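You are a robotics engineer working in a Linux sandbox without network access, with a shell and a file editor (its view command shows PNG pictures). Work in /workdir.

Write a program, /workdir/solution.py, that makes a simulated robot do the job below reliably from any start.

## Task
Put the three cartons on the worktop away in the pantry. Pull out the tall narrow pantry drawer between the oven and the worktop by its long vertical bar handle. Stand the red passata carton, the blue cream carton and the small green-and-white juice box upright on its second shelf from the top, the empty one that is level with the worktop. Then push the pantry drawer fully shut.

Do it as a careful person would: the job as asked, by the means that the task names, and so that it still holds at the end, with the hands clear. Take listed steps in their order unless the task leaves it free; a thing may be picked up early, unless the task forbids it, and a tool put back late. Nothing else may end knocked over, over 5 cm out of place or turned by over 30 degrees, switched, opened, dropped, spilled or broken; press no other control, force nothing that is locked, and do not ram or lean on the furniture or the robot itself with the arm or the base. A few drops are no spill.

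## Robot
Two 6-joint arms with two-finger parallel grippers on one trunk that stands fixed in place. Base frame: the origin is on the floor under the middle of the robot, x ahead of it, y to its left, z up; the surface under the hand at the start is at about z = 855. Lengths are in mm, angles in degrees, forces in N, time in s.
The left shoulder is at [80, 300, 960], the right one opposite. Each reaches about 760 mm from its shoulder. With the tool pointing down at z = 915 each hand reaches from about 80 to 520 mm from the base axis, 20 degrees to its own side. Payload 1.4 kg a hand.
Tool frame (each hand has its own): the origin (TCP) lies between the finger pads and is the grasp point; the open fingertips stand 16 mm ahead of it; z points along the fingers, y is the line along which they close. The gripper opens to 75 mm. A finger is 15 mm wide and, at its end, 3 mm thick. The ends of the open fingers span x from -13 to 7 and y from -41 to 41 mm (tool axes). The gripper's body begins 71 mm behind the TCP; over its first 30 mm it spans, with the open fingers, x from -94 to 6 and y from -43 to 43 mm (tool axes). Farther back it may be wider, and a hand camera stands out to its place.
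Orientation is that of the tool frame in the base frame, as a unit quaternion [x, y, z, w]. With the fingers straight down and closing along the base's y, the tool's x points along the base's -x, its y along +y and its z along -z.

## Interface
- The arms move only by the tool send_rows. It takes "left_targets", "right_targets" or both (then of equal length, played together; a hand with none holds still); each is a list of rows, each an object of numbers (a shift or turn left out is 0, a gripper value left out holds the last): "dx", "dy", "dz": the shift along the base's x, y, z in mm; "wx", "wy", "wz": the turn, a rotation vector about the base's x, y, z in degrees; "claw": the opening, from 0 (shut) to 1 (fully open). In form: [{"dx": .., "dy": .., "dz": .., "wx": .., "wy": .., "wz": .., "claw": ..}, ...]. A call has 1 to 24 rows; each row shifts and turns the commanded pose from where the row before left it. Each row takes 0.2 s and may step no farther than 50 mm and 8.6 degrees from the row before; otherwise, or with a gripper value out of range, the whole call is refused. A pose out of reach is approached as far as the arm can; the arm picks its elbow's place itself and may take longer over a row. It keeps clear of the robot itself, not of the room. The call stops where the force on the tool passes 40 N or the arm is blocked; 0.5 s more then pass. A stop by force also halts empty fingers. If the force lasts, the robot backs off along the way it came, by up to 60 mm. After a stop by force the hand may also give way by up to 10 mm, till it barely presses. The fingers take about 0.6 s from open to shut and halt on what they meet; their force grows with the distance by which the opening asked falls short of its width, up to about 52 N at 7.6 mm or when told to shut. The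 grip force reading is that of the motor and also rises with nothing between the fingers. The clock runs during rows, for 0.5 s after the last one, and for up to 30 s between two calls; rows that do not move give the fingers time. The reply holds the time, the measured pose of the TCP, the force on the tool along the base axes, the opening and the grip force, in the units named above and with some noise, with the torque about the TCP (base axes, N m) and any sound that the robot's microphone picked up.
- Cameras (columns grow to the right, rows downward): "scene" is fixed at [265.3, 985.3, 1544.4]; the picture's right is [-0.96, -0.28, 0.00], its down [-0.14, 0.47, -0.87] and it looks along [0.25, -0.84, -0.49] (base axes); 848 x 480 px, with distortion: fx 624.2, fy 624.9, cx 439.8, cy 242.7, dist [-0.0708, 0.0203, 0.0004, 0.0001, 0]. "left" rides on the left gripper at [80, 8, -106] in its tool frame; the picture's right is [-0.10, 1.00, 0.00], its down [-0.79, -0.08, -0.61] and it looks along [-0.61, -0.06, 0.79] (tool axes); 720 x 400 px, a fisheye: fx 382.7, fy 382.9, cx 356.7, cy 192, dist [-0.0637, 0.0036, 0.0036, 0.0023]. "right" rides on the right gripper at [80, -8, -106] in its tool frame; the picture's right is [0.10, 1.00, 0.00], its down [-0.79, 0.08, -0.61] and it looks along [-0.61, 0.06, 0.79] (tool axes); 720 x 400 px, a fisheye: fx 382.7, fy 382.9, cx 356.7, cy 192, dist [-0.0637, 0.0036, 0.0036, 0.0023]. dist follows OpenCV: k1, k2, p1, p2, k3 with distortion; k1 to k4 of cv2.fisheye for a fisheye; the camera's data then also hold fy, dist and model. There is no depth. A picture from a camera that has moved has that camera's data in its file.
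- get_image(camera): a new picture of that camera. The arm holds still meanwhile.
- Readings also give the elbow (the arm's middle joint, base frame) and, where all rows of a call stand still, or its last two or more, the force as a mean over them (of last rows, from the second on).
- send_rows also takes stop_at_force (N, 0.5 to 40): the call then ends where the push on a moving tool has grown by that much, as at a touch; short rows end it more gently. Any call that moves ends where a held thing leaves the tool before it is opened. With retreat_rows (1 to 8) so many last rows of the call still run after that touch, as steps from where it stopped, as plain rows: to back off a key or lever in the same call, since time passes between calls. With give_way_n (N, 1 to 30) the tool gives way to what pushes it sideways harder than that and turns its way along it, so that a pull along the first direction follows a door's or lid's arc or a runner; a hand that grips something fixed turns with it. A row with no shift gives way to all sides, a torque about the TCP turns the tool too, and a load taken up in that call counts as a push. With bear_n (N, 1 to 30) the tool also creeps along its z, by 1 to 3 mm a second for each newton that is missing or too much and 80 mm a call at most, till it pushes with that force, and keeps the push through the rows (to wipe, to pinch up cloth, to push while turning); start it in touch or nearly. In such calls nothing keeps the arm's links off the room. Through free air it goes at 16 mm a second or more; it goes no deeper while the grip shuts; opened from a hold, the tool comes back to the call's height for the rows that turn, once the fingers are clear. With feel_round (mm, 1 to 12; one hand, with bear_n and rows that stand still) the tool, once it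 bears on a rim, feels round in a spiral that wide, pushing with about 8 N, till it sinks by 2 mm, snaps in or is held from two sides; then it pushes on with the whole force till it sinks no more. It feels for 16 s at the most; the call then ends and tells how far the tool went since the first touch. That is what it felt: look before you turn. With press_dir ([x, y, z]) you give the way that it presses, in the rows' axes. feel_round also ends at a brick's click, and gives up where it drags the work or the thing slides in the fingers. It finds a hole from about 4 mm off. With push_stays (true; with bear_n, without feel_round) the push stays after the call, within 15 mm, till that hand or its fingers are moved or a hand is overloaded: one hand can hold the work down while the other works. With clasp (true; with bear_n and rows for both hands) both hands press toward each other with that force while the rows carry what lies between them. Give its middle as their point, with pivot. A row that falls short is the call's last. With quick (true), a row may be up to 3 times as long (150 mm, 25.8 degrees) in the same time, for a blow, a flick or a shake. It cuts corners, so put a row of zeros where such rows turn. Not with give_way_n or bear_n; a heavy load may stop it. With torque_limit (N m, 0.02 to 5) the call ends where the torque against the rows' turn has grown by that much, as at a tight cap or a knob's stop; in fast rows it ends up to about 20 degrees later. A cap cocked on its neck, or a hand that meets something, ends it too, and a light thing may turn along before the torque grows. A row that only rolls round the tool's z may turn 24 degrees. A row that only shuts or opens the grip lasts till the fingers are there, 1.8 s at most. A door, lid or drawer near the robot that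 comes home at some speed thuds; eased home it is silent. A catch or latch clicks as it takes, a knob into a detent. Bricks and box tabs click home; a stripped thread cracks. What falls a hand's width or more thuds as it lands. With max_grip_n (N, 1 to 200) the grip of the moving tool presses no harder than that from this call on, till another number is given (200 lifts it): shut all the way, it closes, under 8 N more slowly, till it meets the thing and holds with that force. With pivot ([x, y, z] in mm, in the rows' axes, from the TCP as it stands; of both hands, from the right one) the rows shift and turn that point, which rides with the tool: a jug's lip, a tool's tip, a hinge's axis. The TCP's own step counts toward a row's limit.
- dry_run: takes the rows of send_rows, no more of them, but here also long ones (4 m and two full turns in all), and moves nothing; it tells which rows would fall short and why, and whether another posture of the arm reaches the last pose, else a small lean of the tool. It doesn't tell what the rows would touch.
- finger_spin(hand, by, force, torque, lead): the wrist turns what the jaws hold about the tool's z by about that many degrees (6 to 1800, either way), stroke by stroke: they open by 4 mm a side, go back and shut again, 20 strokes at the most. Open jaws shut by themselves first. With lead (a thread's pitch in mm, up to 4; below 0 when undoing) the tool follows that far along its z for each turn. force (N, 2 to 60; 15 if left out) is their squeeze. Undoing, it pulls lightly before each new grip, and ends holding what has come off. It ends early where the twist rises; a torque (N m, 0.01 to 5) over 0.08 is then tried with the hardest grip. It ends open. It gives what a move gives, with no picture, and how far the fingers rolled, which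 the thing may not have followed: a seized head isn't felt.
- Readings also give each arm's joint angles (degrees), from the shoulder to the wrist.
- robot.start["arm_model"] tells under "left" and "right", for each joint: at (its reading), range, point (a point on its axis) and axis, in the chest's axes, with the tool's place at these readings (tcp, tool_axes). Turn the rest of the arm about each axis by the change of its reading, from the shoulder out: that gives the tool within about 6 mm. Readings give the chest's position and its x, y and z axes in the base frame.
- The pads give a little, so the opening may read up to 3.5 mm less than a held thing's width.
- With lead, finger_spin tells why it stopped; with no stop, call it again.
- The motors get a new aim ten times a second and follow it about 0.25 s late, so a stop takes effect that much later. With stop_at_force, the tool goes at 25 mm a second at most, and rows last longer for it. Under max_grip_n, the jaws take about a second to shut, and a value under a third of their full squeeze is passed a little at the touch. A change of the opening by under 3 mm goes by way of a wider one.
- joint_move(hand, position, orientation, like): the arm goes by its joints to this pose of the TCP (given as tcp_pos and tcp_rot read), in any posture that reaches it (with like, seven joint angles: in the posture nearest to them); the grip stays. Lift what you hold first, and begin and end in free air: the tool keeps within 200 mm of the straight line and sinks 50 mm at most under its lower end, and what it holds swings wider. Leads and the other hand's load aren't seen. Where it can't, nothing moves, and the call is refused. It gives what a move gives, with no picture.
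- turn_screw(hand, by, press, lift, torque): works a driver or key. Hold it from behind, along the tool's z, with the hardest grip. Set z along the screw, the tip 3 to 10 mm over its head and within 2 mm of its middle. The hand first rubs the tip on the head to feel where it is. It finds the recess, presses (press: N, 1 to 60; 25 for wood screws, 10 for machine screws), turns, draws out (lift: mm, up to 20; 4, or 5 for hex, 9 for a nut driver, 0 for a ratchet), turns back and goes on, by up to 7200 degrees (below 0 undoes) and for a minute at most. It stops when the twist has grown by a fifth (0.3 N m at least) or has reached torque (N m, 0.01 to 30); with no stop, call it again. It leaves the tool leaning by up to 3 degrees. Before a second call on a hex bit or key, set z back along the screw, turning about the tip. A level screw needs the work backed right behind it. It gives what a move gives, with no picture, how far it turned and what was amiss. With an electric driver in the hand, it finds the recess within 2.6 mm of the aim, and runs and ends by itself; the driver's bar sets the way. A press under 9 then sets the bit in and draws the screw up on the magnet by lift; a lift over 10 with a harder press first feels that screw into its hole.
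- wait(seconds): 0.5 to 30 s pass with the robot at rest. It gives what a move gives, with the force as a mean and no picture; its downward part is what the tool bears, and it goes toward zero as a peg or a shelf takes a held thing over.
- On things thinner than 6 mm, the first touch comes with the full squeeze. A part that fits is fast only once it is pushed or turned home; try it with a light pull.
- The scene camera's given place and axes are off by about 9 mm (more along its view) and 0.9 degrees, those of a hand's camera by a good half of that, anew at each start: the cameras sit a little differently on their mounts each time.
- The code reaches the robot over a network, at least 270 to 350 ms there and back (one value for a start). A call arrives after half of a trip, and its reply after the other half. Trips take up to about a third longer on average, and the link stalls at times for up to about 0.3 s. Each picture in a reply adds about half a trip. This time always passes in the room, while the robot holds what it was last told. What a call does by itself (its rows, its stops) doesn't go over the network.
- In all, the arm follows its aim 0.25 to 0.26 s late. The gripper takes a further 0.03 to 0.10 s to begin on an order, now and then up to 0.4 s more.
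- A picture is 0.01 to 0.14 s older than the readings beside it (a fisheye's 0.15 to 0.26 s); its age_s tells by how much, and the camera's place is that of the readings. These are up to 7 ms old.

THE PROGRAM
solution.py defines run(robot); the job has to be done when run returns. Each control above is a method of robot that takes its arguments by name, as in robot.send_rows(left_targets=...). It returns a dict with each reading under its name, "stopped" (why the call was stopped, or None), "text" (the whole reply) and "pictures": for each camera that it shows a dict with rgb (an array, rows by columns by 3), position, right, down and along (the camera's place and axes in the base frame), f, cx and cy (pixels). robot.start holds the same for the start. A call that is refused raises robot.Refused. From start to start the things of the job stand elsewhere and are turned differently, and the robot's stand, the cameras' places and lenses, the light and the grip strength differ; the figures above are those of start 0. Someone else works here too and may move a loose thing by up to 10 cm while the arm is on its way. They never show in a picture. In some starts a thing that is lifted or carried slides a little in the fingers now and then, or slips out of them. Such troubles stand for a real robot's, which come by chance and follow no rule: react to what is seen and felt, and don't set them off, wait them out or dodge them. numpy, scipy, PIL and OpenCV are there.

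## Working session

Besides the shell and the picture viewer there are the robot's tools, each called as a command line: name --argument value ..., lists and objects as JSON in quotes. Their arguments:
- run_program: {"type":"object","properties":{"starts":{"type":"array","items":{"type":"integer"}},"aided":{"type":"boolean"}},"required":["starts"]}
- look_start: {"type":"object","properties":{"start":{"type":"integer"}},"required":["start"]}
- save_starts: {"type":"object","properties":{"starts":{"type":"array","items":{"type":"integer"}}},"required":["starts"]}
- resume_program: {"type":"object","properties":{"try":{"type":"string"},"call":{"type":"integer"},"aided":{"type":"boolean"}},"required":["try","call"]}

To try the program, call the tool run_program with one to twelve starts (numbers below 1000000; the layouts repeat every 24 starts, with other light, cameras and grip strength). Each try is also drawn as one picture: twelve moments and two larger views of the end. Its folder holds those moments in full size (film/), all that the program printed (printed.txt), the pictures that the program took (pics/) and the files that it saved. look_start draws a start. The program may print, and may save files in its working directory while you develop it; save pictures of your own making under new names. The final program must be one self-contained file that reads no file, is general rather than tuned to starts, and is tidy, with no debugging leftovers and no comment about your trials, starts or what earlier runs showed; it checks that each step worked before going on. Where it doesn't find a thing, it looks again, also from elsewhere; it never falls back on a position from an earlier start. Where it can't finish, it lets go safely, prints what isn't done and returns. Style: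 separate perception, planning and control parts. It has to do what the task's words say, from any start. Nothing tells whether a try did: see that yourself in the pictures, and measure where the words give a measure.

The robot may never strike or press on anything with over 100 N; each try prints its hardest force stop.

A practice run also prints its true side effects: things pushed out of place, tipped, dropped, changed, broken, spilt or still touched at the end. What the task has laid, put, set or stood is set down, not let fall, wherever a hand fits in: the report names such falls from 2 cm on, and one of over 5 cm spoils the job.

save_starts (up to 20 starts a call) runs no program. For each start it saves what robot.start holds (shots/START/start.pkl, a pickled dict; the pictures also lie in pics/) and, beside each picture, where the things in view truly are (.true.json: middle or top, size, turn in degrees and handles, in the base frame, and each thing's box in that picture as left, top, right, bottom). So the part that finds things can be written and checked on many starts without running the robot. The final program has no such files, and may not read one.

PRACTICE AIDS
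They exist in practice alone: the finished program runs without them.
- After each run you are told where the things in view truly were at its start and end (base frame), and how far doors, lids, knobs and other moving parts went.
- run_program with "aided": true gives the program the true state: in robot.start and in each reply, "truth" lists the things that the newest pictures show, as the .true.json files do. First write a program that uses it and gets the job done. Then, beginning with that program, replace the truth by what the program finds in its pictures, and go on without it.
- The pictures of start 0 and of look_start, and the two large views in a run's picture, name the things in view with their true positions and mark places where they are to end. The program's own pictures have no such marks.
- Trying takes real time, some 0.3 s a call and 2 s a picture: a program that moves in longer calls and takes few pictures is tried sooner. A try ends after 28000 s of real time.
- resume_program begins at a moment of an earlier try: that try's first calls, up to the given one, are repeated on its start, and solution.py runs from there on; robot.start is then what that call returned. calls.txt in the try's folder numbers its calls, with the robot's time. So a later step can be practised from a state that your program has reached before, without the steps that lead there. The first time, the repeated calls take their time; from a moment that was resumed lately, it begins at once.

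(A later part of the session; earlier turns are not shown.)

```bash
cd /workdir && cat src/a_geometry.py
```

```text
"""Put three cartons away in the pull-out pantry and shut it.

Lengths are in mm, angles in degrees. Places are in the kitchen frame: its origin is on the floor under
the handle bar of the shut pantry, u is the way the pantry pulls out, v points toward the worktop, z up.
A hand's pose is (u, v, z, heading, pitch); the fingers always close along a level line.

Parts: geometry (arm, kitchen, cartons), perception, planning, control, and the job itself.
"""
import copy
import itertools
from dataclasses import dataclass, replace
from functools import cache, cached_property

import cv2
import numpy as np
from scipy.linalg import block_diag
from scipy.ndimage import gaussian_filter1d
from scipy.sparse.csgraph import dijkstra
from scipy.spatial.transform import Rotation


class Trouble(Exception):
    """A step could not be planned or did not work out."""


# ======================================================================================================
# Geometry
# ======================================================================================================

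SIDES = {"left": 1, "right": -1}
FULL_GRIP = 75.0
JOINT_LOW = np.array([-125.0, -80.0, 22.0, -88.0, -88.0, -118.0])
JOINT_HIGH = np.array([125.0, 118.0, 160.0, 88.0, 88.0, 118.0])
SHOULDER, UPPER_ARM, FOREARM, WRIST, HAND = np.array(
    [[20, 0, 0], [0, 0, 264], [-60, 0, 245], [0, 0, 74], [44, 0, 166.3]])

WORKTOP, WORKTOP_FRONT, WALL = 855.0, -100.0, -705.0
PANTRY_FRONT, PANTRY_SIDE, TRAVEL = -50.3, 165.8, 440.0
SHELF, RAIL_HEIGHT, RAIL_SIDE, BAR_RADIUS = 850.0, 898.0, 123.0, 7.5
LID_RADIUS, LID_HEIGHT = 13.5, 16.0


@dataclass(frozen=True)
class Kind:
    """A sort of loose thing, with its weight in N. Its x runs along its printed faces."""
    name: str
    half_x: float
    half_y: float
    height: float
    weight: float = 0.0


PASSATA = Kind("passata carton", 36.0, 21.0, 120.0, 5.2)
CREAM = Kind("cream carton", 26.0, 26.0, 120.0, 3.0)
JUICE = Kind("juice box", 21.5, 16.5, 105.0, 2.0)
CUP = Kind("cup", 38.0, 38.0, 140.0)
CARTONS = (PASSATA, CREAM, JUICE)


def spin(axis, degrees):
    """Rotation matrices about the coordinate axis 0, 1 or 2."""
    angle = np.radians(degrees)
    i, j = (axis + 1) % 3, (axis + 2) % 3
    R = np.zeros(np.shape(angle) + (3, 3))
    R[..., axis, axis] = 1
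    R[..., i, i] = R[..., j, j] = np.cos(angle)
    R[..., j, i] = np.sin(angle)
    R[..., i, j] = -R[..., j, i]
    return R


def wrap(degrees, period=360):
    return (degrees + period / 2) % period - period / 2


def unit(vectors):
    return vectors / (np.linalg.norm(vectors, axis=-1, keepdims=True) + 1e-9)


def stack(*columns):
    return np.stack(np.broadcast_arrays(*columns), -1).astype(float)


def grid(*axes):
    """All combinations of the given values, one to a row."""
    return stack(*np.meshgrid(*axes, indexing="ij")).reshape(-1, len(axes))


class Frame:
    """A place p with axes R (as columns), or a stack of them."""

    def __init__(self, p=(0, 0, 0), R=np.eye(3)):
        self.p, self.R = np.asarray(p, float), R

    def __matmul__(self, other):
        return Frame(self.p + (self.R @ other.p[..., None])[..., 0], self.R @ other.R)

    def inverse(self):
        return Frame(R=np.swapaxes(self.R, -1, -2)) @ Frame(-self.p)

    def out(self, points):
        """Points given in this frame, expressed in the frame that it is given in."""
        return points @ np.swapaxes(self.R, -1, -2) + self.p[..., None, :]

    def into(self, points):
        return (points - self.p[..., None, :]) @ self.R

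    def nudged(self, change):
        """Shifted by change[:3] and turned by change[3:], both in its own axes."""
        return self @ Frame(change[:3], Rotation.from_rotvec(change[3:], degrees=True).as_matrix())


def tool_frame(pose):
    return Frame(pose[..., :3], spin(2, pose[..., 3]) @ spin(1, 90 + pose[..., 4]))


def upright(place):
    """The frame, at its foot, of a thing that stands at (u, v, z, yaw)."""
    return Frame(place[..., :3], spin(2, place[..., 3]))


def beads(corners, radius, spacing):
    """Spheres (x, y, z, radius) strung along a broken line."""
    corners = np.array(corners, float)
    points = [corners[:1]]
    for a, b in zip(corners, corners[1:]):
        points.append(np.linspace(a, b, int(np.ceil(np.linalg.norm(b - a) / spacing)) + 1)[1:])
    points = np.concatenate(points)
    return np.c_[points, np.full(len(points), radius)]


@cache
def hand_spheres(width):
    """The gripper, its camera and the fingers at this opening, in the tool frame."""
    finger = np.concatenate([
        beads([(-7, 2, 13), (-37, 3, -25), (-72, 3, -50), (-94, 3, -60), (-94, 18, -65)], 3, 22),
        beads([(7, 2, 13), (9, 3, -18), (9, 16, -52), (9, 21, -66)], 3, 20),
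        beads([(-25, 9, -48), (-60, 10, -62)], 12, 40)]) + [0, width / 2, 0, 0]
    return np.concatenate([
        finger, finger * [1, -1, 1, 1],
        beads([(-90, -41, -76), (-90, 41, -76), (-90, 41, -91), (-90, -41, -91)], 4, 30),
        beads([(-45, -32, -83), (-6, -32, -81), (-6, 32, -81), (-45, 32, -83)], 15, 40),
        beads([(-84, -12, -110), (-84, 12, -110)], 12, 30),
        beads([(-44, 0, -110), (-44, 0, -175)], 34, 25),
        beads([(0, 0, -122), (70, 0, -122)], 10, 15),
        beads([(92, -8, -122), (92, 8, -122)], 17, 20)])


@cache
def carton_spheres(kind):
    """The outline of a carton and its lid, in its own frame."""
    x, y, top = kind.half_x - 2, kind.half_y - 2, kind.height - 2
    ring = beads([(x, y, 0), (-x, y, 0), (-x, -y, 0), (x, -y, 0), (x, y, 0)], 2, 30)[1:]
    rings = [ring + [0, 0, z, 0] for z in (2, 22, 45, top * 0.7, top)]
    return np.concatenate(rings + [[[0, 0, top + 5, LID_RADIUS + 2]]])


LINK_SPHERES = (beads([(0, 0, 60), (0, 0, 210)], 36, 50),
                np.concatenate([beads([(0, 0, 0), (-55, 0, 20), (-60, 0, 45)], 54, 45),
                                beads([(-60, 0, 105), FOREARM], 36, 40)]),
                beads([(-25, 0, 40), (-40, 0, 74), (-72, 0, 74)], 41, 40))
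HAND_BULK = np.array([(-44, 0, -150, 40), (-45, 0, -70, 72), (-5, 30, -15, 32), (-5, -30, -15, 32),
                      (35, 0, -122, 25), (92, 0, -122, 25)], float)


class Chain:
    """One arm: its base frame and the angles by which its joints stand off their readings."""

    def __init__(self, base=Frame(), offsets=np.zeros(6)):
        self.base, self.offsets = base, offsets
        self.ahead = np.degrees(np.arctan2(base.R[1, 0], base.R[0, 0]))

    def links(self, readings):
        """The frames of the upper arm, forearm, wrist and tool."""
        q = np.moveaxis(readings + self.offsets, -1, 0)
        upper = self.base @ Frame(R=spin(2, q[0])) @ Frame(SHOULDER, spin(1, q[1]))
        fore = upper @ Frame(UPPER_ARM, spin(1, q[2]))
        wrist = fore @ Frame(FOREARM, spin(1, q[3]))
        return upper, fore, wrist, wrist @ Frame(WRIST, spin(0, q[4]) @ spin(2, q[5])) @ Frame(HAND)

    def tool(self, readings):
        return self.links(readings)[3]

    def readings(self, tool):
        """Joint readings that put the tool there; a place out of reach gives a straight elbow."""
        centre = self.base.inverse() @ tool @ Frame(-HAND)
        x, y, z = np.moveaxis(centre.p, -1, 0)
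        turn = np.degrees(np.arctan2(y, x))
        M = spin(2, -turn) @ centre.R
        lean = np.arctan2(M[..., 0, 2], M[..., 2, 2])
        lean = np.where(lean < -1, lean + 2 * np.pi, lean)
        out, up = np.hypot(x, y) - SHOULDER[0] - WRIST[2] * np.sin(lean), z - WRIST[2] * np.cos(lean)
        a, b = UPPER_ARM[2], np.linalg.norm(FOREARM)
        bend = np.arccos(np.clip((out ** 2 + up ** 2 - a * a - b * b) / (2 * a * b), -1, 1))
        lift = np.arctan2(out, up) - np.arctan2(b * np.sin(bend), a + b * np.cos(bend))
        elbow = bend + np.arctan2(-FOREARM[0], FOREARM[2])
        rest = stack(lift, elbow, lean - lift - elbow, -np.arcsin(np.clip(M[..., 1, 2], -1, 1)),
                     np.arctan2(M[..., 1, 0], M[..., 1, 1]))
        return np.concatenate([turn[..., None], np.degrees(rest)], -1) - self.offsets

    def slack(self, readings):
        """Degrees left to the nearest joint limit or to a straight elbow."""
        to_limits = np.minimum(readings - JOINT_LOW, JOINT_HIGH - readings).min(-1)
        return np.minimum(to_limits, readings[..., 2] + self.offsets[2] - JOINT_LOW[2] + 4)

    def pose(self, tool):
        """The pose with level fingers that is nearest to this tool frame."""
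        heading = np.degrees(np.arctan2(-tool.R[..., 0, 1], tool.R[..., 1, 1]))
        M = spin(2, -heading) @ tool.R
        pitch = np.degrees(np.arctan2(-M[..., 2, 2], M[..., 0, 2]))
        return stack(*np.moveaxis(tool.p, -1, 0), self.unwound(heading), pitch)

    def unwound(self, heading):
        return self.ahead + wrap(heading - self.ahead)

    def blocks(self, readings):
        """The whole arm as an obstacle."""
        parts = LINK_SPHERES + (HAND_BULK,)
        spheres = [np.c_[link.out(part[:, :3]), np.zeros((len(part), 4)), part[:, 3]]
                   for link, part in zip(self.links(readings), parts)]
        return list(np.concatenate(spheres))


def block(u, v, z, rounding=0.0, frame=Frame()):
    """An upright box from three spans, as the row (centre, half sizes, yaw, rounding)."""
    spans = np.array([u, v, z], float)
    yaw = np.degrees(np.arctan2(frame.R[1, 0], frame.R[0, 0]))
    return np.r_[frame.out(spans.mean(1)[None])[0], np.abs(np.diff(spans)[:, 0]) / 2, yaw, rounding]


def fixed_blocks():
    """Tall unit, worktop, base units and wall."""
    return [block((-632, PANTRY_FRONT), (-1050, PANTRY_SIDE), (0, 1469)),
            block((WALL, WORKTOP_FRONT), (172, 2500), (826, WORKTOP)),
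            block((WALL, -104), (172, 2500), (0, 826)),
            block((WALL - 200, WALL), (-1050, 2500), (0, 2500))]


def pantry_blocks(opening):
    """The front of the pantry drawer and the boards of its shelves."""
    front = block((opening - 66, opening + PANTRY_FRONT), (-147, 147), (143, 1444))
    return [front] + [block((-70, opening - 66), (-128, 128), (top - 11, top)) for top in (562, SHELF, 1130)]


def keep_out_blocks(opening):
    """Handles, knobs, the tap, the pantry's rails and what its other shelves hold."""
    inside = (-70, opening - 66)
    return [block((-50, 5), (-740, -170), (0, 1440)),
            block((-104, -55), (215, 2500), (0, 790)),
            block((WALL, -400), (1000, 1600), (WORKTOP, 1080)),
            block((opening - 50, opening), (0, 0), (816, 816), BAR_RADIUS),
            block(inside, (-128, 128), (1130, 1444)),
            block(inside, (-128, 128), (143, 800)),
            block(inside, (RAIL_SIDE, RAIL_SIDE), (RAIL_HEIGHT, RAIL_HEIGHT), 4),
            block(inside, (-RAIL_SIDE, -RAIL_SIDE), (RAIL_HEIGHT, RAIL_HEIGHT), 4)]


def trunk_blocks(robot):
    """The robot's plate, the feet of its arms, its mast and its head."""
    return [block((-100, 170), (-440, 440), (810, 852), frame=robot),
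            block((60, 60), (300, 300), (850, 880), 48, robot),
            block((60, 60), (-300, -300), (850, 880), 48, robot),
            block((-28, -28), (0, 0), (850, 1500), 38, robot),
            block((-90, 80), (-90, 90), (1440, 1600), frame=robot)]


def thing_blocks(kind, place):
    """The body and the lid of a thing that stands at (u, v, z, yaw)."""
    frame = upright(place)
    body = block((-kind.half_x, kind.half_x), (-kind.half_y, kind.half_y), (0, kind.height), frame=frame)
    lid = block((-12, 12), (-12, 12), (kind.height, kind.height + LID_HEIGHT), frame=frame)
    return [body] if kind is CUP else [body, lid]


def gaps(centres, radii, blocks, far=60):
    """How far each sphere is from the nearest of the blocks, or `far` if that is less."""
    u, v, z = points = np.moveaxis(centres, -1, 0).astype(np.float32, order="C")
    low, high = points.reshape(3, -1).min(1), points.reshape(3, -1).max(1)
    blocks = np.array(blocks, np.float32)
    extent = blocks[:, 3:6] + blocks[:, [4, 3, 5]] * (blocks[:, 6:7] != 0) * [1, 1, 0] + blocks[:, 7:]
    apart = np.maximum(np.abs(blocks[:, :3] - (low + high) / 2) - extent - (high - low) / 2, 0)
    nearest = np.full(u.shape, 1e4, np.float32)
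    for cu, cv, cz, hu, hv, hz, yaw, rounding in blocks[np.linalg.norm(apart, axis=1) < far + np.max(radii)]:
        a, b = u - cu, v - cv
        if yaw:
            cos, sin = np.cos(np.radians(yaw)), np.sin(np.radians(yaw))
            a, b = a * cos + b * sin, b * cos - a * sin
        a, b, c = (np.maximum(np.abs(d) - half, 0) for d, half in ((a, hu), (b, hv), (z - cz, hz)))
        np.minimum(nearest, np.sqrt(a * a + b * b + c * c) - rounding, out=nearest)
    return np.minimum(nearest - radii, far)
```

```bash
cd /workdir && cat src/d_control.py src/e_job.py
```

```text
# ======================================================================================================
# Control
# ======================================================================================================

FREE_PACE, CARRY_PACE, FINE_PACE, HOME_PACE = 38.0, 24.0, 12.0, 5.0  # mm a row
COMPLIANCE = np.array([0.25, 0.26, 0.2, 2.5, 2.5, 2.5])  # degrees by which each joint gives under 1 N m
FRICTION_LAG = 0.3  # degrees by which a joint trails its command


class Blocked(Trouble):
    """A move did not get where it should."""


class Arm:
    """Drives one arm. Its soft joints are commanded beyond their aim: by a lead against friction, by the sag
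    under the load, and by a trim that is learnt from the readings."""

    def __init__(self, rig, side):
        self.rig, self.side, self.chain = rig, side, arm_chain(Frame(), side)
        self.command, self.aim = self.tool, self.readings
        self.lead, self.trim, self.load_point, self.weight = np.zeros(6), np.zeros(6), np.zeros(3), 0.0

    @property
    def tool(self):
        return reading_frame(self.rig.reply, self.side)

    @property
    def readings(self):
        return self.chain.readings(self.tool)

    @property
    def width(self):
        return self.rig.reply[f"{self.side}_grip_width"]

    @property
    def miss(self):
        """How far the hand is off its aim, in mm and in degrees."""
        error = self.chain.tool(self.aim).inverse() @ self.tool
        return np.linalg.norm(error.p), np.degrees(Rotation.from_matrix(error.R).magnitude())

    def sag(self):
        heights = self.chain.tool(self.aim + np.eye(7, 6)).out(self.load_point[None])[:, 0, 2]
        return COMPLIANCE * self.weight * np.degrees(heights[:6] - heights[6]) / 1000

    def row(self, aim):
        """The row that leads to these joint readings."""
        self.lead, self.aim = np.clip(self.lead + 2 * (aim - self.aim), -FRICTION_LAG, FRICTION_LAG), aim
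        joints = np.clip(aim + self.lead + self.trim + self.sag(), JOINT_LOW - 1, JOINT_HIGH + 1)
        last, self.command = self.command, self.chain.tool(joints)
        turn = Rotation.from_matrix(self.command.R @ last.R.T).as_rotvec(degrees=True)
        return dict(zip(("dx", "dy", "dz", "wx", "wy", "wz"), map(float, (*(self.command.p - last.p), *turn))))

    def send(self, rows):
        reply = self.rig.reply = self.rig.robot.send_rows(**{f"{self.side}_targets": rows})
        reason = reply["stopped"] or next((key for key in reply if "out of reach" in key), None)
        if reason:
            self.command, self.aim = self.tool, self.readings - self.sag()
            self.lead, self.trim = np.zeros(6), np.zeros(6)
            raise Blocked(f"the {self.side} arm stopped: {reason}")

    def learn(self, gain):
        """Take a share of the joints' error into the trim; only right while the hand touches nothing."""
        self.trim = np.clip(self.trim + np.clip(gain * (self.aim - self.readings), -1, 1), -3, 3)

    def follow(self, chain, poses, pace, free=True):
        """Go through the poses in straight lines, easing in and out of each call."""
        corners = np.vstack([chain.pose(chain.tool(self.aim)), poses])
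        line = [np.linspace(a, b, int(np.linalg.norm((b - a) * METRIC) / 4) + 2)[1:]
                for a, b in itertools.pairwise(corners)]
        joints = np.vstack([self.aim, chain.readings(tool_frame(np.concatenate(line)))])
        tools = self.chain.tool(joints)
        turns = np.degrees(Rotation.from_matrix(tools.R[1:] @ np.swapaxes(tools.R[:-1], 1, 2)).magnitude())
        effort = np.max([np.linalg.norm(np.diff(tools.p, axis=0), axis=1), 5.5 * turns,
                         4.5 * np.abs(np.diff(joints, axis=0)).max(1)], 0)
        clock = np.r_[0, np.cumsum(effort + 1e-6)] / pace
        for start, end in itertools.pairwise(np.linspace(0, clock[-1], int(clock[-1] / 21) + 2)):
            count = int(np.ceil(end - start)) + 2
            speeds = np.minimum(3, np.minimum(np.arange(1, count + 1), np.arange(count, 0, -1)))
            times = start + (end - start) * np.cumsum(speeds) / speeds.sum()
            self.send([self.row(aim) for aim in np.transpose([np.interp(times, clock, joint) for joint in joints.T])])
            if free:
                if self.miss[0] > 25:
                    raise Blocked(f"the {self.side} hand is held up by something")
                self.learn(0.3)

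    def settle(self, within=2.5):
        """Bring a free hand closer to its aim."""
        for _ in range(3):
            shift, turn = self.miss
            if shift < within and turn < within / 2:
                return
            self.learn(0.7)
            self.send([self.row(self.aim), {}])

    def bear(self, weight, point=None):
        """Ease into carrying this weight at a point of the tool frame; a weight below 0 presses down."""
        self.load_point, rows = self.load_point if point is None else point, []
        for self.weight in np.linspace(self.weight, weight, 7)[1:]:
            rows.append(self.row(self.aim))
        self.send(rows)

    def grip(self, width):
        """Set the fingers' opening and return what it reads then."""
        self.send([{"claw": float(width / FULL_GRIP)}, {}])
        return self.width


class Rig:
    """The robot's two arms, its latest readings and its cameras."""

    def __init__(self, robot):
        self.robot, self.reply = robot, robot.start
        self.arms = {side: Arm(self, side) for side in SIDES}

    def view(self, camera, pictures=None):
        pictures = pictures or self.robot.get_image(camera=camera)["pictures"]
        return View(camera, pictures[camera], {side: arm.readings for side, arm in self.arms.items()})


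# ======================================================================================================
# The job
# ======================================================================================================

PANTRY_MARKS = grid([PANTRY_FRONT + 10], (-230, -145, 0, 165), (880, 1100, 1440))
CORNER_MARKS = np.array([(0, 0, 750), (0, 0, 1000), (-40, 160, 750), (-40, 160, 1000), (-40, -145, 875),
                         (-90, 180, 860), (-90, 400, 860), (-90, 400, 677), (-350, 180, 865)], float)
WORKTOP_MARKS = grid((-480, -360, -240, -130), (210, 330, 450, 570, 690), [WORKTOP + 60])
LANDING_PUSH = 3.0


def other_side(side):
    return "left" if side == "right" else "right"


class Job:
    def __init__(self, robot):
        self.rig = Rig(robot)
        self.arms = self.rig.arms
        self.start = {camera: self.rig.view(camera, robot.start["pictures"]) for camera in ("scene", *SIDES)}
        self.layout, self.things, self.held = None, {}, {}
        self.parked, self.watched = set(), {side: [] for side in SIDES}

    # ---- looking

    @property
    def places(self):
        return {kind: seen.place for kind, seen in self.things.items()}

    @property
    def left_over(self):
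        return [kind for kind in CARTONS if kind not in self.things or not on_shelf(self.things[kind].place)]

    def planner(self):
        return Planner(self.layout, self.places)

    def look(self, camera):
        """A finder for a new picture, from whose edges the layout has learnt."""
        view = self.rig.view(camera)
        if camera != "scene":
            view.mask_hand(self.layout.mounts[camera], self.arms[camera].width)
        return self.study(view)

    def study(self, view):
        background = view
        if view.camera in self.held:
            load = self.layout.mounts[view.camera].into(self.held[view.camera].load()[:, :3])
            background = changed(view, free=view.free * ~view.outline(load))
        blocks = [row for kind, place in self.places.items() for row in thing_blocks(kind, place)]
        self.layout = self.layout.fitted(background, blocks)
        return Finder(view, self.layout.frame(view), self.layout.screens(view))

    def note_things(self, finder):
        """Update the things on the worktop from a picture, and return their sightings."""
        kinds = [kind for kind in (*self.left_over, CUP) if all(hold.kind != kind for hold in self.held.values())]
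        sightings = find_things(finder, kinds, self.places)
        for kind in kinds:
            others = finder
            for other, place in self.places.items():
                others = others if other == kind else others.without(other, place)
            if kind in self.things and others.lacks(kind, self.places[kind]):
                del self.things[kind]
            if kind in sightings:
                self.things[kind] = merged(self.things.get(kind), sightings[kind])
        return sightings

    def watch(self, side, targets, near=None, distance=450, anew=True):
        """Bring a hand's camera to bear on the targets."""
        self.park(other_side(side))
        space = self.space(side, extra=[OVER_WORKTOP])
        near = self.pose(side) if near is None else near
        pose = self.planner().viewpoint(space, self.start[side], targets, near, self.watched[side] * anew, distance)
        self.watched[side].append(pose)
        self.travel(side, pose, high=True)

    # ---- moving about

    def pose(self, side):
        chain = self.layout.chain(side)
        return chain.pose(chain.tool(self.arms[side].aim))

    def tool(self, side):
        return self.layout.chain(side).tool(self.arms[side].readings)

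    def space(self, side, without=None, extra=()):
        other = other_side(side)
        arm = self.layout.chain(other).blocks(self.arms[other].readings)
        return self.planner().space(side, without, extra=[*extra, *arm])

    def go(self, side, poses, pace, free=True):
        self.parked.discard(side)
        self.arms[side].follow(self.layout.chain(side), poses, pace, free)

    def travel(self, side, goal, high=False):
        """Go round all obstacles to the goal; if `high`, over anything that may stand on the worktop."""
        hold, start = self.held.get(side), self.pose(side)
        spheres = hold.spheres if hold else hand_spheres(round(self.arms[side].width))
        space = self.space(side, extra=[OVER_WORKTOP] * high)
        if high and space.margins(np.array([start, goal]), spheres)[0].min() < 5:
            space = self.space(side)
        self.go(side, space.route(start, goal, spheres, level=bool(hold)), CARRY_PACE if hold else FREE_PACE)

    def park(self, side):
        if side not in self.parked:
            self.travel(side, self.planner().park(side), high=True)
            self.parked.add(side)

    # ---- finding everything

    def survey(self):
        mounts = {side: self.arms[side].tool.inverse() @ self.start[side].given for side in SIDES}
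        for side in SIDES:
            self.start[side].mask_hand(mounts[side], FULL_GRIP)
        guesses = find_kitchen(self.start["scene"], mounts)[:5]
        self.layout = max(guesses, key=lambda guess: guess.fitted(self.start["right"]).score)
        for side in SIDES:
            self.go(side, self.pose(side) + [[0, 0, 90, 0, 0], [0, 0, 170, 0, -32]], CARRY_PACE)
        self.parked.add("right")
        self.calibrate("left", [PANTRY_MARKS, CORNER_MARKS] * 2)
        views = self.calibrate("right", [WORKTOP_MARKS, PANTRY_MARKS, CORNER_MARKS, WORKTOP_MARKS])
        self.park("right")
        self.note_things(self.look("scene"))
        for view in (views[0], views[-1]):
            self.note_things(self.study(view))

    def calibrate(self, side, subjects):
        views = []
        for targets in subjects:
            self.watch(side, targets)
            views.append(self.rig.view(side))
        mount = self.layout.mounts[side] = fit_mount(side, self.layout.mounts[side], views)
        for view in views + [self.start[side]]:
            view.mask_hand(mount, FULL_GRIP)
        self.layout = self.layout.calibrated(views + [self.start[side]])
        return views

    def look_for(self, kind):
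        for side in ("right", "right", "left", "right", "right"):
            if kind not in self.things:
                self.watch(side, WORKTOP_MARKS)
                self.note_things(self.look(side))
                self.note_things(self.look("scene"))
        if kind not in self.things:
            raise Trouble(f"the {kind.name} is nowhere to be seen")

    # ---- the drawer

    def take_bar(self, plan):
        """Grip the handle bar for the stroke that plan(planner) gives, and return that stroke."""
        side = plan(self.planner()).side
        if side is None:
            raise Trouble("no arm can work the pantry drawer")
        arm = self.arms[side]
        self.park(other_side(side))
        for _ in range(3):
            self.travel(side, plan(self.planner(), [side]).poses[0], high=True)
            arm.grip(BAR_GRIP)
            self.look(side)
            move = plan(self.planner(), [side])
            self.travel(side, move.poses[0])
            self.go(side, move.poses[1:2], FINE_PACE)
            arm.settle(4)
            if abs(arm.grip(0) - 2 * BAR_RADIUS) < 6:
                return move
            arm.grip(BAR_GRIP)
            self.go(side, move.poses[:1], FINE_PACE)
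        raise Trouble("the fingers do not catch the pantry's handle")

    def leave_bar(self, side):
        """Let go of the bar, draw back and measure how far the drawer is open."""
        before, bar = self.layout.opening, (self.tool(side) @ Frame((0, 0, -BAR_DEPTH))).p
        self.layout = self.layout.opened(max(bar[0], 0), 8)
        for seen in self.things.values():
            seen.place[0] += on_shelf(seen.place) * (self.layout.opening - before)
        self.arms[side].grip(BAR_GRIP)
        self.go(side, backed_off(self.pose(side), BAR_STANDOFF), FINE_PACE)
        self.look(side)
        self.look("scene")

    def open_pantry(self):
        move = self.take_bar(Planner.pull)
        self.go(move.side, move.poses[2:5], HOME_PACE * 1.5, free=False)
        self.go(move.side, move.poses[5:-1], FINE_PACE * 1.4, free=False)
        self.leave_bar(move.side)

    def shut_pantry(self):
        move = self.take_bar(Planner.push)
        self.go(move.side, move.poses[2:-5], FINE_PACE * 1.4, free=False)
        try:
            self.go(move.side, np.vstack([move.poses[-5:-1], move.poses[-2] - [6, 0, 0, 0, 0]]), HOME_PACE, free=False)
        except Blocked:
            pass
        self.leave_bar(move.side)
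        self.park(move.side)

    # ---- the cartons

    def choose(self):
        """The next pick, and the places to set the carton down on if it cannot go straight to the shelf."""
        planner = self.planner()
        picks = {kind: planner.picks(kind) for kind in self.left_over}
        direct = cheapest(planner.direct(picks[kind]) for kind in picks)
        if direct.cost < 28:
            return direct, None
        for kind in sorted(picks, key=lambda kind: (kind != getattr(direct.hold, "kind", None), cheapest(picks[kind]).cost)):
            onward = planner.onward(kind)
            relayed = planner.relayed(picks[kind], onward)
            if relayed.cost < direct.cost:
                return relayed, onward
            if np.isfinite(direct.cost):
                return direct, None
        raise Trouble("no carton can be brought to the shelf")

    def regrasp(self, pick):
        """The same hold, planned for where the carton is now known to be."""
        kind, planner = pick.hold.kind, self.planner()
        if kind not in self.things:
            return Move()
        cost, poses = planner.grasps(planner.space(pick.side, kind), pick.hold, self.places[kind][None], SKEWS)
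        return replace(pick, cost=cost[0], poses=poses[0])

    def approach(self, pick):
        """Come up to the carton, looking on the way. Returns the corrected pick, or None if it needs planning anew."""
        side, kind = pick.side, pick.hold.kind
        worst = self.regrasp(pick).cost + 8
        around = self.places[kind][:3] + grid((-50, 0, 50), (-50, 0, 50), (20, 120))
        self.watch(side, around, pick.poses[0] + [0, 0, 100, 0, 15], 280, anew=False)
        self.arms[side].grip(FULL_GRIP)
        self.note_things(self.look(side))
        pick = self.regrasp(pick)
        for _ in range(3):
            if pick.cost > worst:
                return None
            self.travel(side, pick.poses[0])
            if kind not in self.note_things(self.look(side)):
                return None
            pick = self.regrasp(pick)
            if pick.cost <= worst and np.linalg.norm((pick.poses[0] - self.pose(side)) * METRIC) < 25:
                return pick
        return None

    def check_hold(self, side):
        """Look how the carton sits in the fingers. Returns whether that is otherwise than was thought."""
        hold = self.held[side]
        seen = self.look(side).held(hold, self.tool(side))
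        twist, pitch, height, back, _ = seen.place
        found = replace(hold, twist=twist if hold.by_lid else hold.twist, pitch=pitch, height=height, back=back)
        shift = np.linalg.norm(found.load() - hold.load(), axis=1).max()
        if seen.outline > 0.6 and shift > 6:
            self.held[side] = found
        return self.held[side] is found

    def take(self, pick):
        side, hold, arm = pick.side, pick.hold, self.arms[pick.side]
        clear, grasp, lifted = pick.poses
        self.go(side, [clear, grasp], FINE_PACE)
        arm.settle()
        if abs(arm.grip(0) - hold.width - 2) > 7:
            arm.grip(FULL_GRIP)
            self.go(side, [clear], FINE_PACE)
            return False
        place = self.things.pop(hold.kind).place
        self.held[side] = replace(hold, twist=grasp[3] - place[3]) if hold.by_lid else hold
        arm.bear(hold.kind.weight, hold.carton().out(np.array([[0, 0, hold.kind.height / 2]]))[0])
        self.go(side, [lifted], FINE_PACE)
        arm.settle(5)
        self.check_hold(side)
        return True

    def stand(self, side, level):
        """Lower the held carton until the surface at this level takes its weight, let go and draw back."""
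        arm = self.arms[side]
        self.check_hold(side)
        hold, pose = self.held[side], self.pose(side)
        self.go(side, [hold.pose(*hold.place(pose)[:2], level, pose[3])], HOME_PACE, free=False)
        arm.bear(-LANDING_PUSH)
        for _ in range(4):
            pose = self.pose(side)
            sunk = pose[2] - self.tool(side).p[2]
            if abs(sunk) < 3:
                break
            self.go(side, [pose - [0, 0, sunk, 0, 0]], HOME_PACE, free=False)
        arm.bear(0)
        arm.grip(release_width(hold))
        place = hold.place(self.pose(side))
        place[2] = level
        del self.held[side]
        self.things[hold.kind] = Sighting(place, np.diag([25.0, 25, 1, 16]))
        self.go(side, [backed_off(self.pose(side), hold.standoff)], FINE_PACE)
        seen = self.look(side).standing(hold.kind, place)
        if seen.outline > 0.6:
            self.things[hold.kind] = merged(self.things[hold.kind], seen)

    def deliver(self, side, onward):
        """Bring the held carton to the shelf, or to one of the onward places on the worktop."""
        for _ in range(4 if onward is None else 0):
            move = self.planner().shelve(side, self.held[side])
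            if not np.isfinite(move.cost):
                break
            self.travel(side, move.poses[0])
            if not self.check_hold(side):
                self.go(side, move.poses[:1], FINE_PACE)
                self.arms[side].settle()
                self.go(side, move.poses[1:4], FINE_PACE * 0.8)
                return self.stand(side, SHELF)
        hold = self.held[side]
        move = self.planner().set_aside(side, hold, onward or self.planner().onward(hold.kind))
        self.travel(side, move.poses[0])
        self.arms[side].settle()
        return self.stand(side, WORKTOP)

    def put_cartons_away(self):
        for _ in range(14):
            if not self.left_over:
                return
            for kind in self.left_over:
                self.look_for(kind)
            pick, onward = self.choose()
            pick = self.approach(pick)
            if pick and self.take(pick):
                self.deliver(pick.side, onward)
        raise Trouble("too many attempts")


def run(robot):
    job = Job(robot)
    job.survey()
    job.open_pantry()
    job.put_cartons_away()
    job.shut_pantry()
```

```bash
cd /workdir && sed -n 1,360p src/b_perception.py
```

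```text
# ======================================================================================================
# Perception
# ======================================================================================================

DARK_LINE, ROD, BRIGHT_LINE, ANY_STEP = 2, 3, 4, 0
JOINT_DRIFT = (0.15, 0.2, 0.25, 0.25, 0.25, 0.25)


def reading_frame(reply, side):
    return Frame(reply[f"{side}_tcp_pos"], Rotation.from_quat(reply[f"{side}_tcp_rot"]).as_matrix())


def arm_chain(robot, side, offsets=np.zeros(6)):
    return Chain(robot @ Frame((60, 300 * SIDES[side], 960)), offsets)


class View:
    """One picture with its lens. `given` is the camera's frame as the robot tells it, `readings` the joints'."""

    def __init__(self, camera, picture, readings):
        left, _, right = np.linalg.svd(np.array([picture["right"], picture["down"], picture["along"]]).T)
        self.camera, self.given = camera, Frame(picture["position"], left @ right)
        self.focal, self.centre = np.array([picture["f"], picture["fy"]]), np.array([picture["cx"], picture["cy"]])
        self.distortion, self.fisheye = np.array(picture["dist"], float), picture["model"] == "fisheye"
        self.rgb = np.asarray(picture["rgb"], np.float32)
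        self.grey = self.rgb.mean(2)
        self.free = np.ones(self.grey.shape, np.float32)
        self.readings = readings

    def pixels(self, points):
        """Where points in the camera's frame show; far outside the picture for those that cannot."""
        k, z = self.distortion, points[..., 2]
        if self.fisheye:
            r = np.hypot(points[..., 0], points[..., 1]) + 1e-9
            angle = np.arctan2(r, z)
            xy = points[..., :2] * (angle * np.polyval([*k[::-1], 1], angle ** 2) / r)[..., None]
            unseen = angle > 1.3
        else:
            xy = points[..., :2] / np.maximum(z, 1)[..., None]
            r2 = (xy ** 2).sum(-1, keepdims=True)
            shear = k[[3, 2]]
            xy = xy * (np.polyval([k[4], k[1], k[0], 1], r2) + 2 * (xy @ shear)[..., None]) + shear * r2
            unseen = (r2[..., 0] > 3) | (z < 1)
        return np.where(unseen[..., None], -1e4, xy * self.focal + self.centre)

    def rays(self, pixels):
        matrix = np.array([[self.focal[0], 0, self.centre[0]], [0, self.focal[1], self.centre[1]], [0, 0, 1]])
        undistort = cv2.fisheye.undistortPoints if self.fisheye else cv2.undistortPoints
        xy = undistort(np.asarray(pixels, float).reshape(-1, 1, 2), matrix, self.distortion)[:, 0]
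        return unit(np.c_[xy, np.ones(len(xy))])

    def outline(self, points):
        """A mask of the pixels within the hull of these points of the camera's frame."""
        mask = np.zeros(self.grey.shape, np.uint8)
        pixels = self.pixels(points)
        pixels = pixels[pixels[:, 0] > -5e3].astype(np.int32)
        if len(pixels) > 2:
            cv2.fillConvexPoly(mask, cv2.convexHull(pixels), 1)
        return cv2.dilate(mask, np.ones((9, 9), np.uint8)).astype(bool)

    def mask_hand(self, mount, width):
        """Leave out the pixels that show the gripper itself or lie outside the lens's circle."""
        finger = np.array([(-1, -1, 16), (12, -1, 17), (-16, -1, -5), (-37, -1, -38), (-60, -1, -70),
                           (12, 18, -52), (12, 24, -68), (9, 15, -85)]) + [0, width / 2, 0]
        rows, columns = np.indices(self.grey.shape)
        hidden = np.hypot(columns - self.centre[0], rows - self.centre[1]) > 370
        for part in (finger, finger * [1, -1, 1], grid([7.6], np.linspace(-60, 60, 7), (-64, -110))):
            hidden |= self.outline(mount.into(part))
        self.free = (~hidden).astype(np.float32)

    @cached_property
    def balanced(self):
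        return self.rgb / np.median((self.rgb[::4, ::4] + 1) / (self.grey[::4, ::4, None] + 1), (0, 1))

    @cached_property
    def colours(self):
        """For each pixel, from 0 to 1, how clearly it is red, green, blue and yellow."""
        r, g, b = np.moveaxis(self.balanced, -1, 0)
        leads = stack((r - np.maximum(g, b) - 3) / (r + 8), (g - np.maximum(r, b) - 2) / (g + 8),
                      (b - np.maximum(r, g) - 3) / (b + 8), (np.minimum(r, g) - b - 3) / (np.maximum(r, g) + 8))
        return np.clip((leads - (0.25, 0.03, 0.1, 0.3)) / (0.2, 0.13, 0.16, 0.17), 0, 1).astype(np.float32)

    @cached_property
    def inked(self):
        """The view with a grey picture in which coloured ink of any hue is darker than its surroundings."""
        low, high = self.balanced.min(2), self.balanced.max(2)
        return changed(self, grey=np.maximum(low - 0.2 * (high - low), 0).astype(np.float32))


def changed(thing, **values):
    thing = copy.copy(thing)
    vars(thing).update(values)
    return thing


def sample(image, pixels):
    """The image's values at these pixels, 0 outside."""
    count = pixels.size // 2
    rows = np.zeros((count // 256 + 1, 256, 2), np.float32)
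    rows.reshape(-1, 2)[:count] = pixels.reshape(-1, 2)
    values = cv2.remap(image, rows, None, cv2.INTER_LINEAR).reshape(-1, *image.shape[2:])
    return values[:count].reshape(pixels.shape[:-1] + image.shape[2:])


def free_path(eye, directions, blocks):
    """How far each ray goes before it enters one of the blocks."""
    reach = np.full(len(directions), 1e4)
    for row in blocks:
        R = spin(2, row[6])
        half, start = row[3:6] + 0.85 * row[7] - 2, (eye - row[:3]) @ R
        inverse = 1 / (R.T @ directions.T + 1e-9)
        middle, span = -np.atleast_2d(start).T * inverse, half[:, None] * np.abs(inverse)
        enter, leave = (middle - span).max(0), (middle + span).min(0)
        reach = np.where((enter > 0) & (enter < leave), np.minimum(reach, enter), reach)
    return reach


# ---- straight edges: where the kitchen, the cameras and the hands are

def kitchen_edges(opening, eye):
    """Rows (one end, other end, darker side or 0, sort, whether it moves with the drawer) as seen from eye."""
    rows = []

    def edge(u, v, z, look, moves=False, faces=()):
        ends = np.array([np.broadcast_to(span, 2) for span in (u, v, z)], float).T + [opening * moves, 0, 0]
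        if not faces or any(np.dot(eye - ends[0], face) > 0 for face in faces):
            rows.append([*ends.ravel(), *((0, 0, 0, look) if np.isscalar(look) else (*look, 1)), moves])

    front, side, top = PANTRY_FRONT, PANTRY_SIDE, 1468.8
    edge(0, 0, (240, 1390), ROD, True)
    edge(front, -768.6, (875, 1444), (0, 1, 0))
    edge(front, (-768, -146), 875.1, (0, 0, 1))
    edge(-48.5, -230.8, (973, 1260), (0, 1, 0))
    edge(-48.5, (-669, -231), 972.5, (0, 0, -1))
    edge(front, -773, (143, 875), DARK_LINE)
    edge(front, (-750, -150), 746, DARK_LINE)
    edge(-48.2, (-1050, side), top, (1, 0, -1))
    edge((-631, -50), side, top, (0, 1, -1))
    edge(-631.6, side, (860, top), (1, 0, 0))
    edge((-631, -100), 172, WORKTOP, (0, -1, 1))
    edge(WORKTOP_FRONT, (172, 1400), WORKTOP, (1, 0, -1))
    edge(WORKTOP_FRONT, (196, 1400), 826.3, (1, 0, 1))
    edge(WALL, (172, 1400), WORKTOP, DARK_LINE)
    edge(-104.3, 196, (143, 800), (0, -1, 0))
    for z in (384, 677):
        edge(-104.3, (196, 1080), z, DARK_LINE)
    if eye[1] < 150:
        edge(front, side, (880, 1440), (-1, -1, 0))
    if opening < 40:
        edge(front, 145.3, (143, 1444), (0, 1, 0), True)
        edge(front, (-145, 145), 1443.8, (0, 0, 1), True)
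        edge(front, -145.9, (875, 1444), (0, -1, 0))
        edge(front, -147.7, (143, 875), DARK_LINE)
        edge(front, (-1050, -150), 143, (0, 0, -1))
        return np.array(rows)
    edge(front, 147, (200, 1440), ANY_STEP, True, [(1, 0, 0), (0, 1, 0)])
    edge(-66, 147, (200, 1440), ANY_STEP, True, [(-1, 0, 0), (0, 1, 0)])
    edge(-66, -147, (200, 1440), ANY_STEP, True, [(-1, 0, 0), (0, -1, 0)])
    edge(front, 147.4, (200, 1440), ANY_STEP, False, [(1, 0, 0), (0, -1, 0)])
    for sign in (1, -1):
        for z, up in ((562, 1), (839.6, -1), (SHELF, 1), (1119, -1), (1130, 1)):
            edge((-45, opening - 85), 128 * sign, z, ANY_STEP, False, [(0, sign, 0), (0, 0, up)])
        for z in (RAIL_HEIGHT, RAIL_HEIGHT + 280):
            edge((-45, opening - 85), RAIL_SIDE * sign, z, BRIGHT_LINE)
    return np.array(rows)


def finger_edges(side):
    """The outline of the open fingers as their own camera sees it, in the tool frame."""
    rows, half = [], FULL_GRIP / 2
    for sign in (1, -1):
        inner = [(x, sign * (half - 1.1), z) for x, z in ((-1.2, 12), (-15.7, -5), (-26.4, -22), (-36.9, -38))]
        outer = [(11.9, sign * (half + y), z) for y, z in ((-1.6, 14), (4.4, -18.4), (18.3, -51.8))]
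        for line, dark in ((inner, sign), (outer, -sign)):
            rows += [[*a, *b, 0, dark, 0, 1, 0] for a, b in zip(line, line[1:])]
    sign = SIDES[side]
    rows.append([7.6, 6 * sign, -64, 7.6, 26 * sign, -64, 0, 0, -1, 1, 0])
    rows.append([7.7, -2 * sign, -74, 7.7, -22 * sign, -74, 0, 0, -1, 1, 0])
    return np.array(rows)


class EdgeMarks:
    """Points every few pixels along the visible parts of a model's edges."""

    def __init__(self, view, frame, edges, blocks=(), spacing=9):
        points = np.linspace(edges[:, :3], edges[:, 3:6], 240, axis=1)[:, 3:-3]
        pixels = view.pixels(frame.into(points))
        run = np.minimum(np.linalg.norm(np.diff(pixels, axis=1, prepend=pixels[:, :1]), axis=2), 50).cumsum(1)
        chosen = (np.diff(run // spacing, axis=1, prepend=0) > 0) & (sample(view.free, pixels) > 0.99)
        to_eye = points[chosen] - frame.p
        chosen[chosen] = free_path(frame.p, unit(to_eye), blocks) > np.linalg.norm(to_eye, axis=1) - 10
        edges = edges[np.nonzero(chosen)[0]]
        self.view, self.points, self.pixels, self.moves = view, points[chosen], pixels[chosen], edges[:, 10:]
        direction = unit(edges[:, 3:6] - edges[:, :3])
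        self.along = unit(view.pixels(frame.into(self.points + direction)) - self.pixels)
        self.across = self.along[:, ::-1] * [-1, 1]
        self.sort = np.where(edges[:, 9] == 1, np.sign(self.offsets(frame, edges[:, 6:9])), edges[:, 9])
        rim = unit(np.cross(direction, self.points - frame.p)) * BAR_RADIUS
        self.half_width = np.abs(self.offsets(frame, rim)) * (self.sort == ROD)

    def offsets(self, frame, shift=0.0):
        """How far the marks move across their edges with the camera at this frame."""
        return ((self.view.pixels(frame.into(self.points + shift)) - self.pixels) * self.across).sum(1)

    def peaks(self, reach):
        """For each mark, in half pixels from -reach to reach, where the picture has an edge of its sort."""
        pad = int(self.half_width.max()) + 3
        steps = np.arange(-reach - pad, reach + pad + 1.0)
        at = self.pixels[:, None] + steps[:, None] * self.across[:, None]
        rows = [sample(self.view.grey, at + k * self.along[:, None]) for k in (-3, -1.5, 0, 1.5, 3)]
        grey = np.mean(rows, 0)
        slope, curve = gaussian_filter1d(grey, 0.9, order=1), 1.5 * gaussian_filter1d(grey, 1.1, order=2)
        askew = gaussian_filter1d(np.abs(rows[4] + rows[3] - rows[1] - rows[0]) / 9, 1)
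        sort = self.sort[:, None]
        strength = np.select([np.abs(sort) == 1, sort == DARK_LINE, sort == BRIGHT_LINE],
                             [-sort * slope, curve, -curve], np.abs(slope))
        strength = np.maximum(strength - 0.7 * askew, 0) / (gaussian_filter1d(grey, 3) + 25)
        strength *= gaussian_filter1d(sample(self.view.free, at), 1) > 0.99
        for i in np.flatnonzero(self.sort == ROD):
            flanks = [np.interp(steps + sign * self.half_width[i], steps, strength[i]) for sign in (1, -1)]
            strength[i] = np.sqrt(flanks[0] * flanks[1])
        a, b, c = strength[:, :-2], strength[:, 1:-1], strength[:, 2:]
        mark, step = np.nonzero((b > a) & (b >= c) & (b > 0.008) & (np.abs(steps[1:-1]) < reach - 1))
        a, b, c = a[mark, step], b[mark, step], c[mark, step]
        where = 2 * (steps[step + 1] + 0.5 * (a - c) / (a - 2 * b + c) + reach)
        weight, low = b * b / (b * b + 0.03 ** 2), where.astype(int)
        table = np.zeros((len(self.pixels), 4 * reach + 2))
        np.add.at(table, (mark, low), weight * (1 - where + low))
        np.add.at(table, (mark, low + 1), weight * (where - low))
        return table


def align(peaks, slopes, start, tries, noise):
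    """Find the standard normal x that best lays marks, moved by slopes @ (x - start), on their peaks.
    Returns x, its information matrix, a score and each mark's support."""
    reach = peaks.shape[1] // 4
    places, marks, size = np.arange(peaks.shape[1]) / 2 - reach, np.arange(len(peaks)), len(start)

    def blurred(table, width):
        return gaussian_filter1d(table, 2 * width, mode="constant") * 2 * width * np.sqrt(2 * np.pi)

    def lookup(table, xs):
        return table[marks, np.clip(np.round(2 * ((xs - start) @ slopes.T + reach)).astype(int), 0, len(places) - 1)]

    def scores(table, xs):
        return (np.log1p(np.minimum(lookup(table, xs), 1) / 0.3) - 0.35).sum(1) - (xs ** 2).sum(1)

    xs, widths = start[None], [1.5, 1.0]
    if tries:
        xs = np.vstack([xs, np.random.default_rng(0).normal(size=(tries, size))])
        xs = xs[np.argsort(-scores(blurred(peaks, max(2, reach / 10)), xs))[:30]]
        widths = [w for w in (6, 4, 3, 2) if w <= max(2, reach / 8)] + widths
    for width in widths:
        mass, moment = blurred(peaks, width), blurred(peaks * places, width)
        for _ in range(4):
            support = lookup(mass, xs)
            target = lookup(moment, xs) / (support + 1e-6) + slopes @ start
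            weight = support / (support + 0.3) / noise ** 2
            information = (slopes.T * weight[:, None]) @ slopes + np.eye(size)
            xs = np.linalg.solve(information, ((weight * target) @ slopes)[..., None])[..., 0]
    score = scores(mass, xs)
    best = np.argmax(score)
    return xs[best], information[best], score[best], support[best]


@dataclass
class EdgeFit:
    """Parameters with their covariance, a score, and the share of the marks that lie on an edge."""
    mean: np.ndarray
    cov: np.ndarray
    score: float = 0.0
    found: float = 0.0


def fit_edges(mean, cov, marks_at, shifts_of, noise, peaks_of=EdgeMarks.peaks, tries=3000):
    """Improve a Gaussian estimate of parameters by a picture's edges. marks_at(p) gives the marks for the
    parameters p, and shifts_of(marks, p, q) how far those move across their edges if p becomes q."""
    root, x, fit = np.linalg.cholesky(cov), np.zeros(len(mean)), EdgeFit(mean, cov)
    for tries in (tries, 0, 0):
        marks = marks_at(fit.mean)
        if len(marks.points) < 12:
            return EdgeFit(mean, cov)
        slopes = np.transpose([50 * shifts_of(marks, fit.mean, fit.mean + 0.02 * step) for step in root.T])
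        reach = int(np.clip(3 * np.percentile(np.linalg.norm(slopes, axis=1), 80), 10, 64)) if tries else 8
        x, information, score, support = align(peaks_of(marks, reach), slopes, x, tries, noise)
        fit = EdgeFit(mean + root @ x, root @ np.linalg.solve(information, root.T), score, np.mean(support > 0.2))
    return fit


def fit_mount(side, mount, views):
    """Correct a hand camera's frame in the tool frame by the fingers that it sees."""
    whole = changed(views[0], free=np.ones_like(views[0].free))

    def peaks_of(marks, reach):
        return np.mean([changed(marks, view=changed(whole, grey=view.grey)).peaks(reach) for view in views], 0)

    fit = fit_edges(np.zeros(6), np.diag(np.array([3, 3, 6, 0.3, 0.3, 0.3]) ** 2),
                    lambda p: EdgeMarks(whole, mount.nudged(p), finger_edges(side)),
                    lambda marks, p, q: marks.offsets(mount.nudged(q)), 1.0, peaks_of)
    return mount.nudged(fit.mean)


def offset_covariance():
    """Joints stand off their readings by a few degrees, in ways that mostly cancel at the fingertips."""
    chain, spread = Chain(), np.diag(np.array([1.2, 2.5, 2.5, 3.0, 2.5, 2.5]) ** 2)
    middle = np.array([0, 27, 93, 60, 0, 0])
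    slopes = (chain.tool(middle + np.eye(6)).p - chain.tool(middle).p).T
    return np.linalg.inv(np.linalg.inv(spread) + slopes.T @ slopes / 14 ** 2)


class Layout:
    """A Gaussian estimate of where the robot stands in the kitchen, how the scene camera and the joints
    differ from what is told of them, and how far the pantry is open."""
    PARTS = {"robot": slice(0, 3), "scene": slice(3, 9), "left": slice(9, 15), "right": slice(15, 21),
             "opening": slice(21, 22)}

    def __init__(self, stand, mounts):
        self.mean, self.mounts, self.score = np.r_[stand, np.zeros(19)], mounts, 0.0
        self.cov = block_diag(np.diag(np.array([20, 20, 1.5, 5, 5, 10, 0.6, 0.6, 0.6]) ** 2),
                              offset_covariance(), offset_covariance(), 0.25)

    @property
    def robot(self):
        return upright(np.insert(self.mean[:3], 2, 0))

    @property
    def opening(self):
        return self.mean[-1]

    def chain(self, side):
        return arm_chain(self.robot, side, self.mean[self.PARTS[side]])

    def frame(self, view):
        """Where the picture was taken from."""
        if view.camera == "scene":
            return (self.robot @ view.given).nudged(self.mean[self.PARTS["scene"]])
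        return self.chain(view.camera).tool(view.readings[view.camera]) @ self.mounts[view.camera]

    def loosened(self, part, spread):
        extra = np.zeros(len(self.mean))
        extra[self.PARTS[part]] = np.square(spread)
        return changed(self, cov=self.cov + np.diag(extra))

    def opened(self, opening, spread):
        return changed(self, mean=np.r_[self.mean[:-1], opening], cov=block_diag(self.cov[:-1, :-1], spread ** 2))

    def screens(self, view):
        """What may hide something from this camera, apart from loose things."""
        blocks = fixed_blocks() + pantry_blocks(max(self.opening, 0.0)) + trunk_blocks(self.robot)
        for side, readings in view.readings.items():
            if side != view.camera:
                blocks += self.chain(side).blocks(readings)
        return blocks

    def fitted(self, view, things=()):
        """The estimate improved by the kitchen's edges in the picture, if enough of them are found."""
        def marks_at(mean):
            layout = changed(self, mean=mean)
            frame = layout.frame(view)
            return EdgeMarks(view, frame, kitchen_edges(layout.opening, frame.p), layout.screens(view) + list(things))
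```

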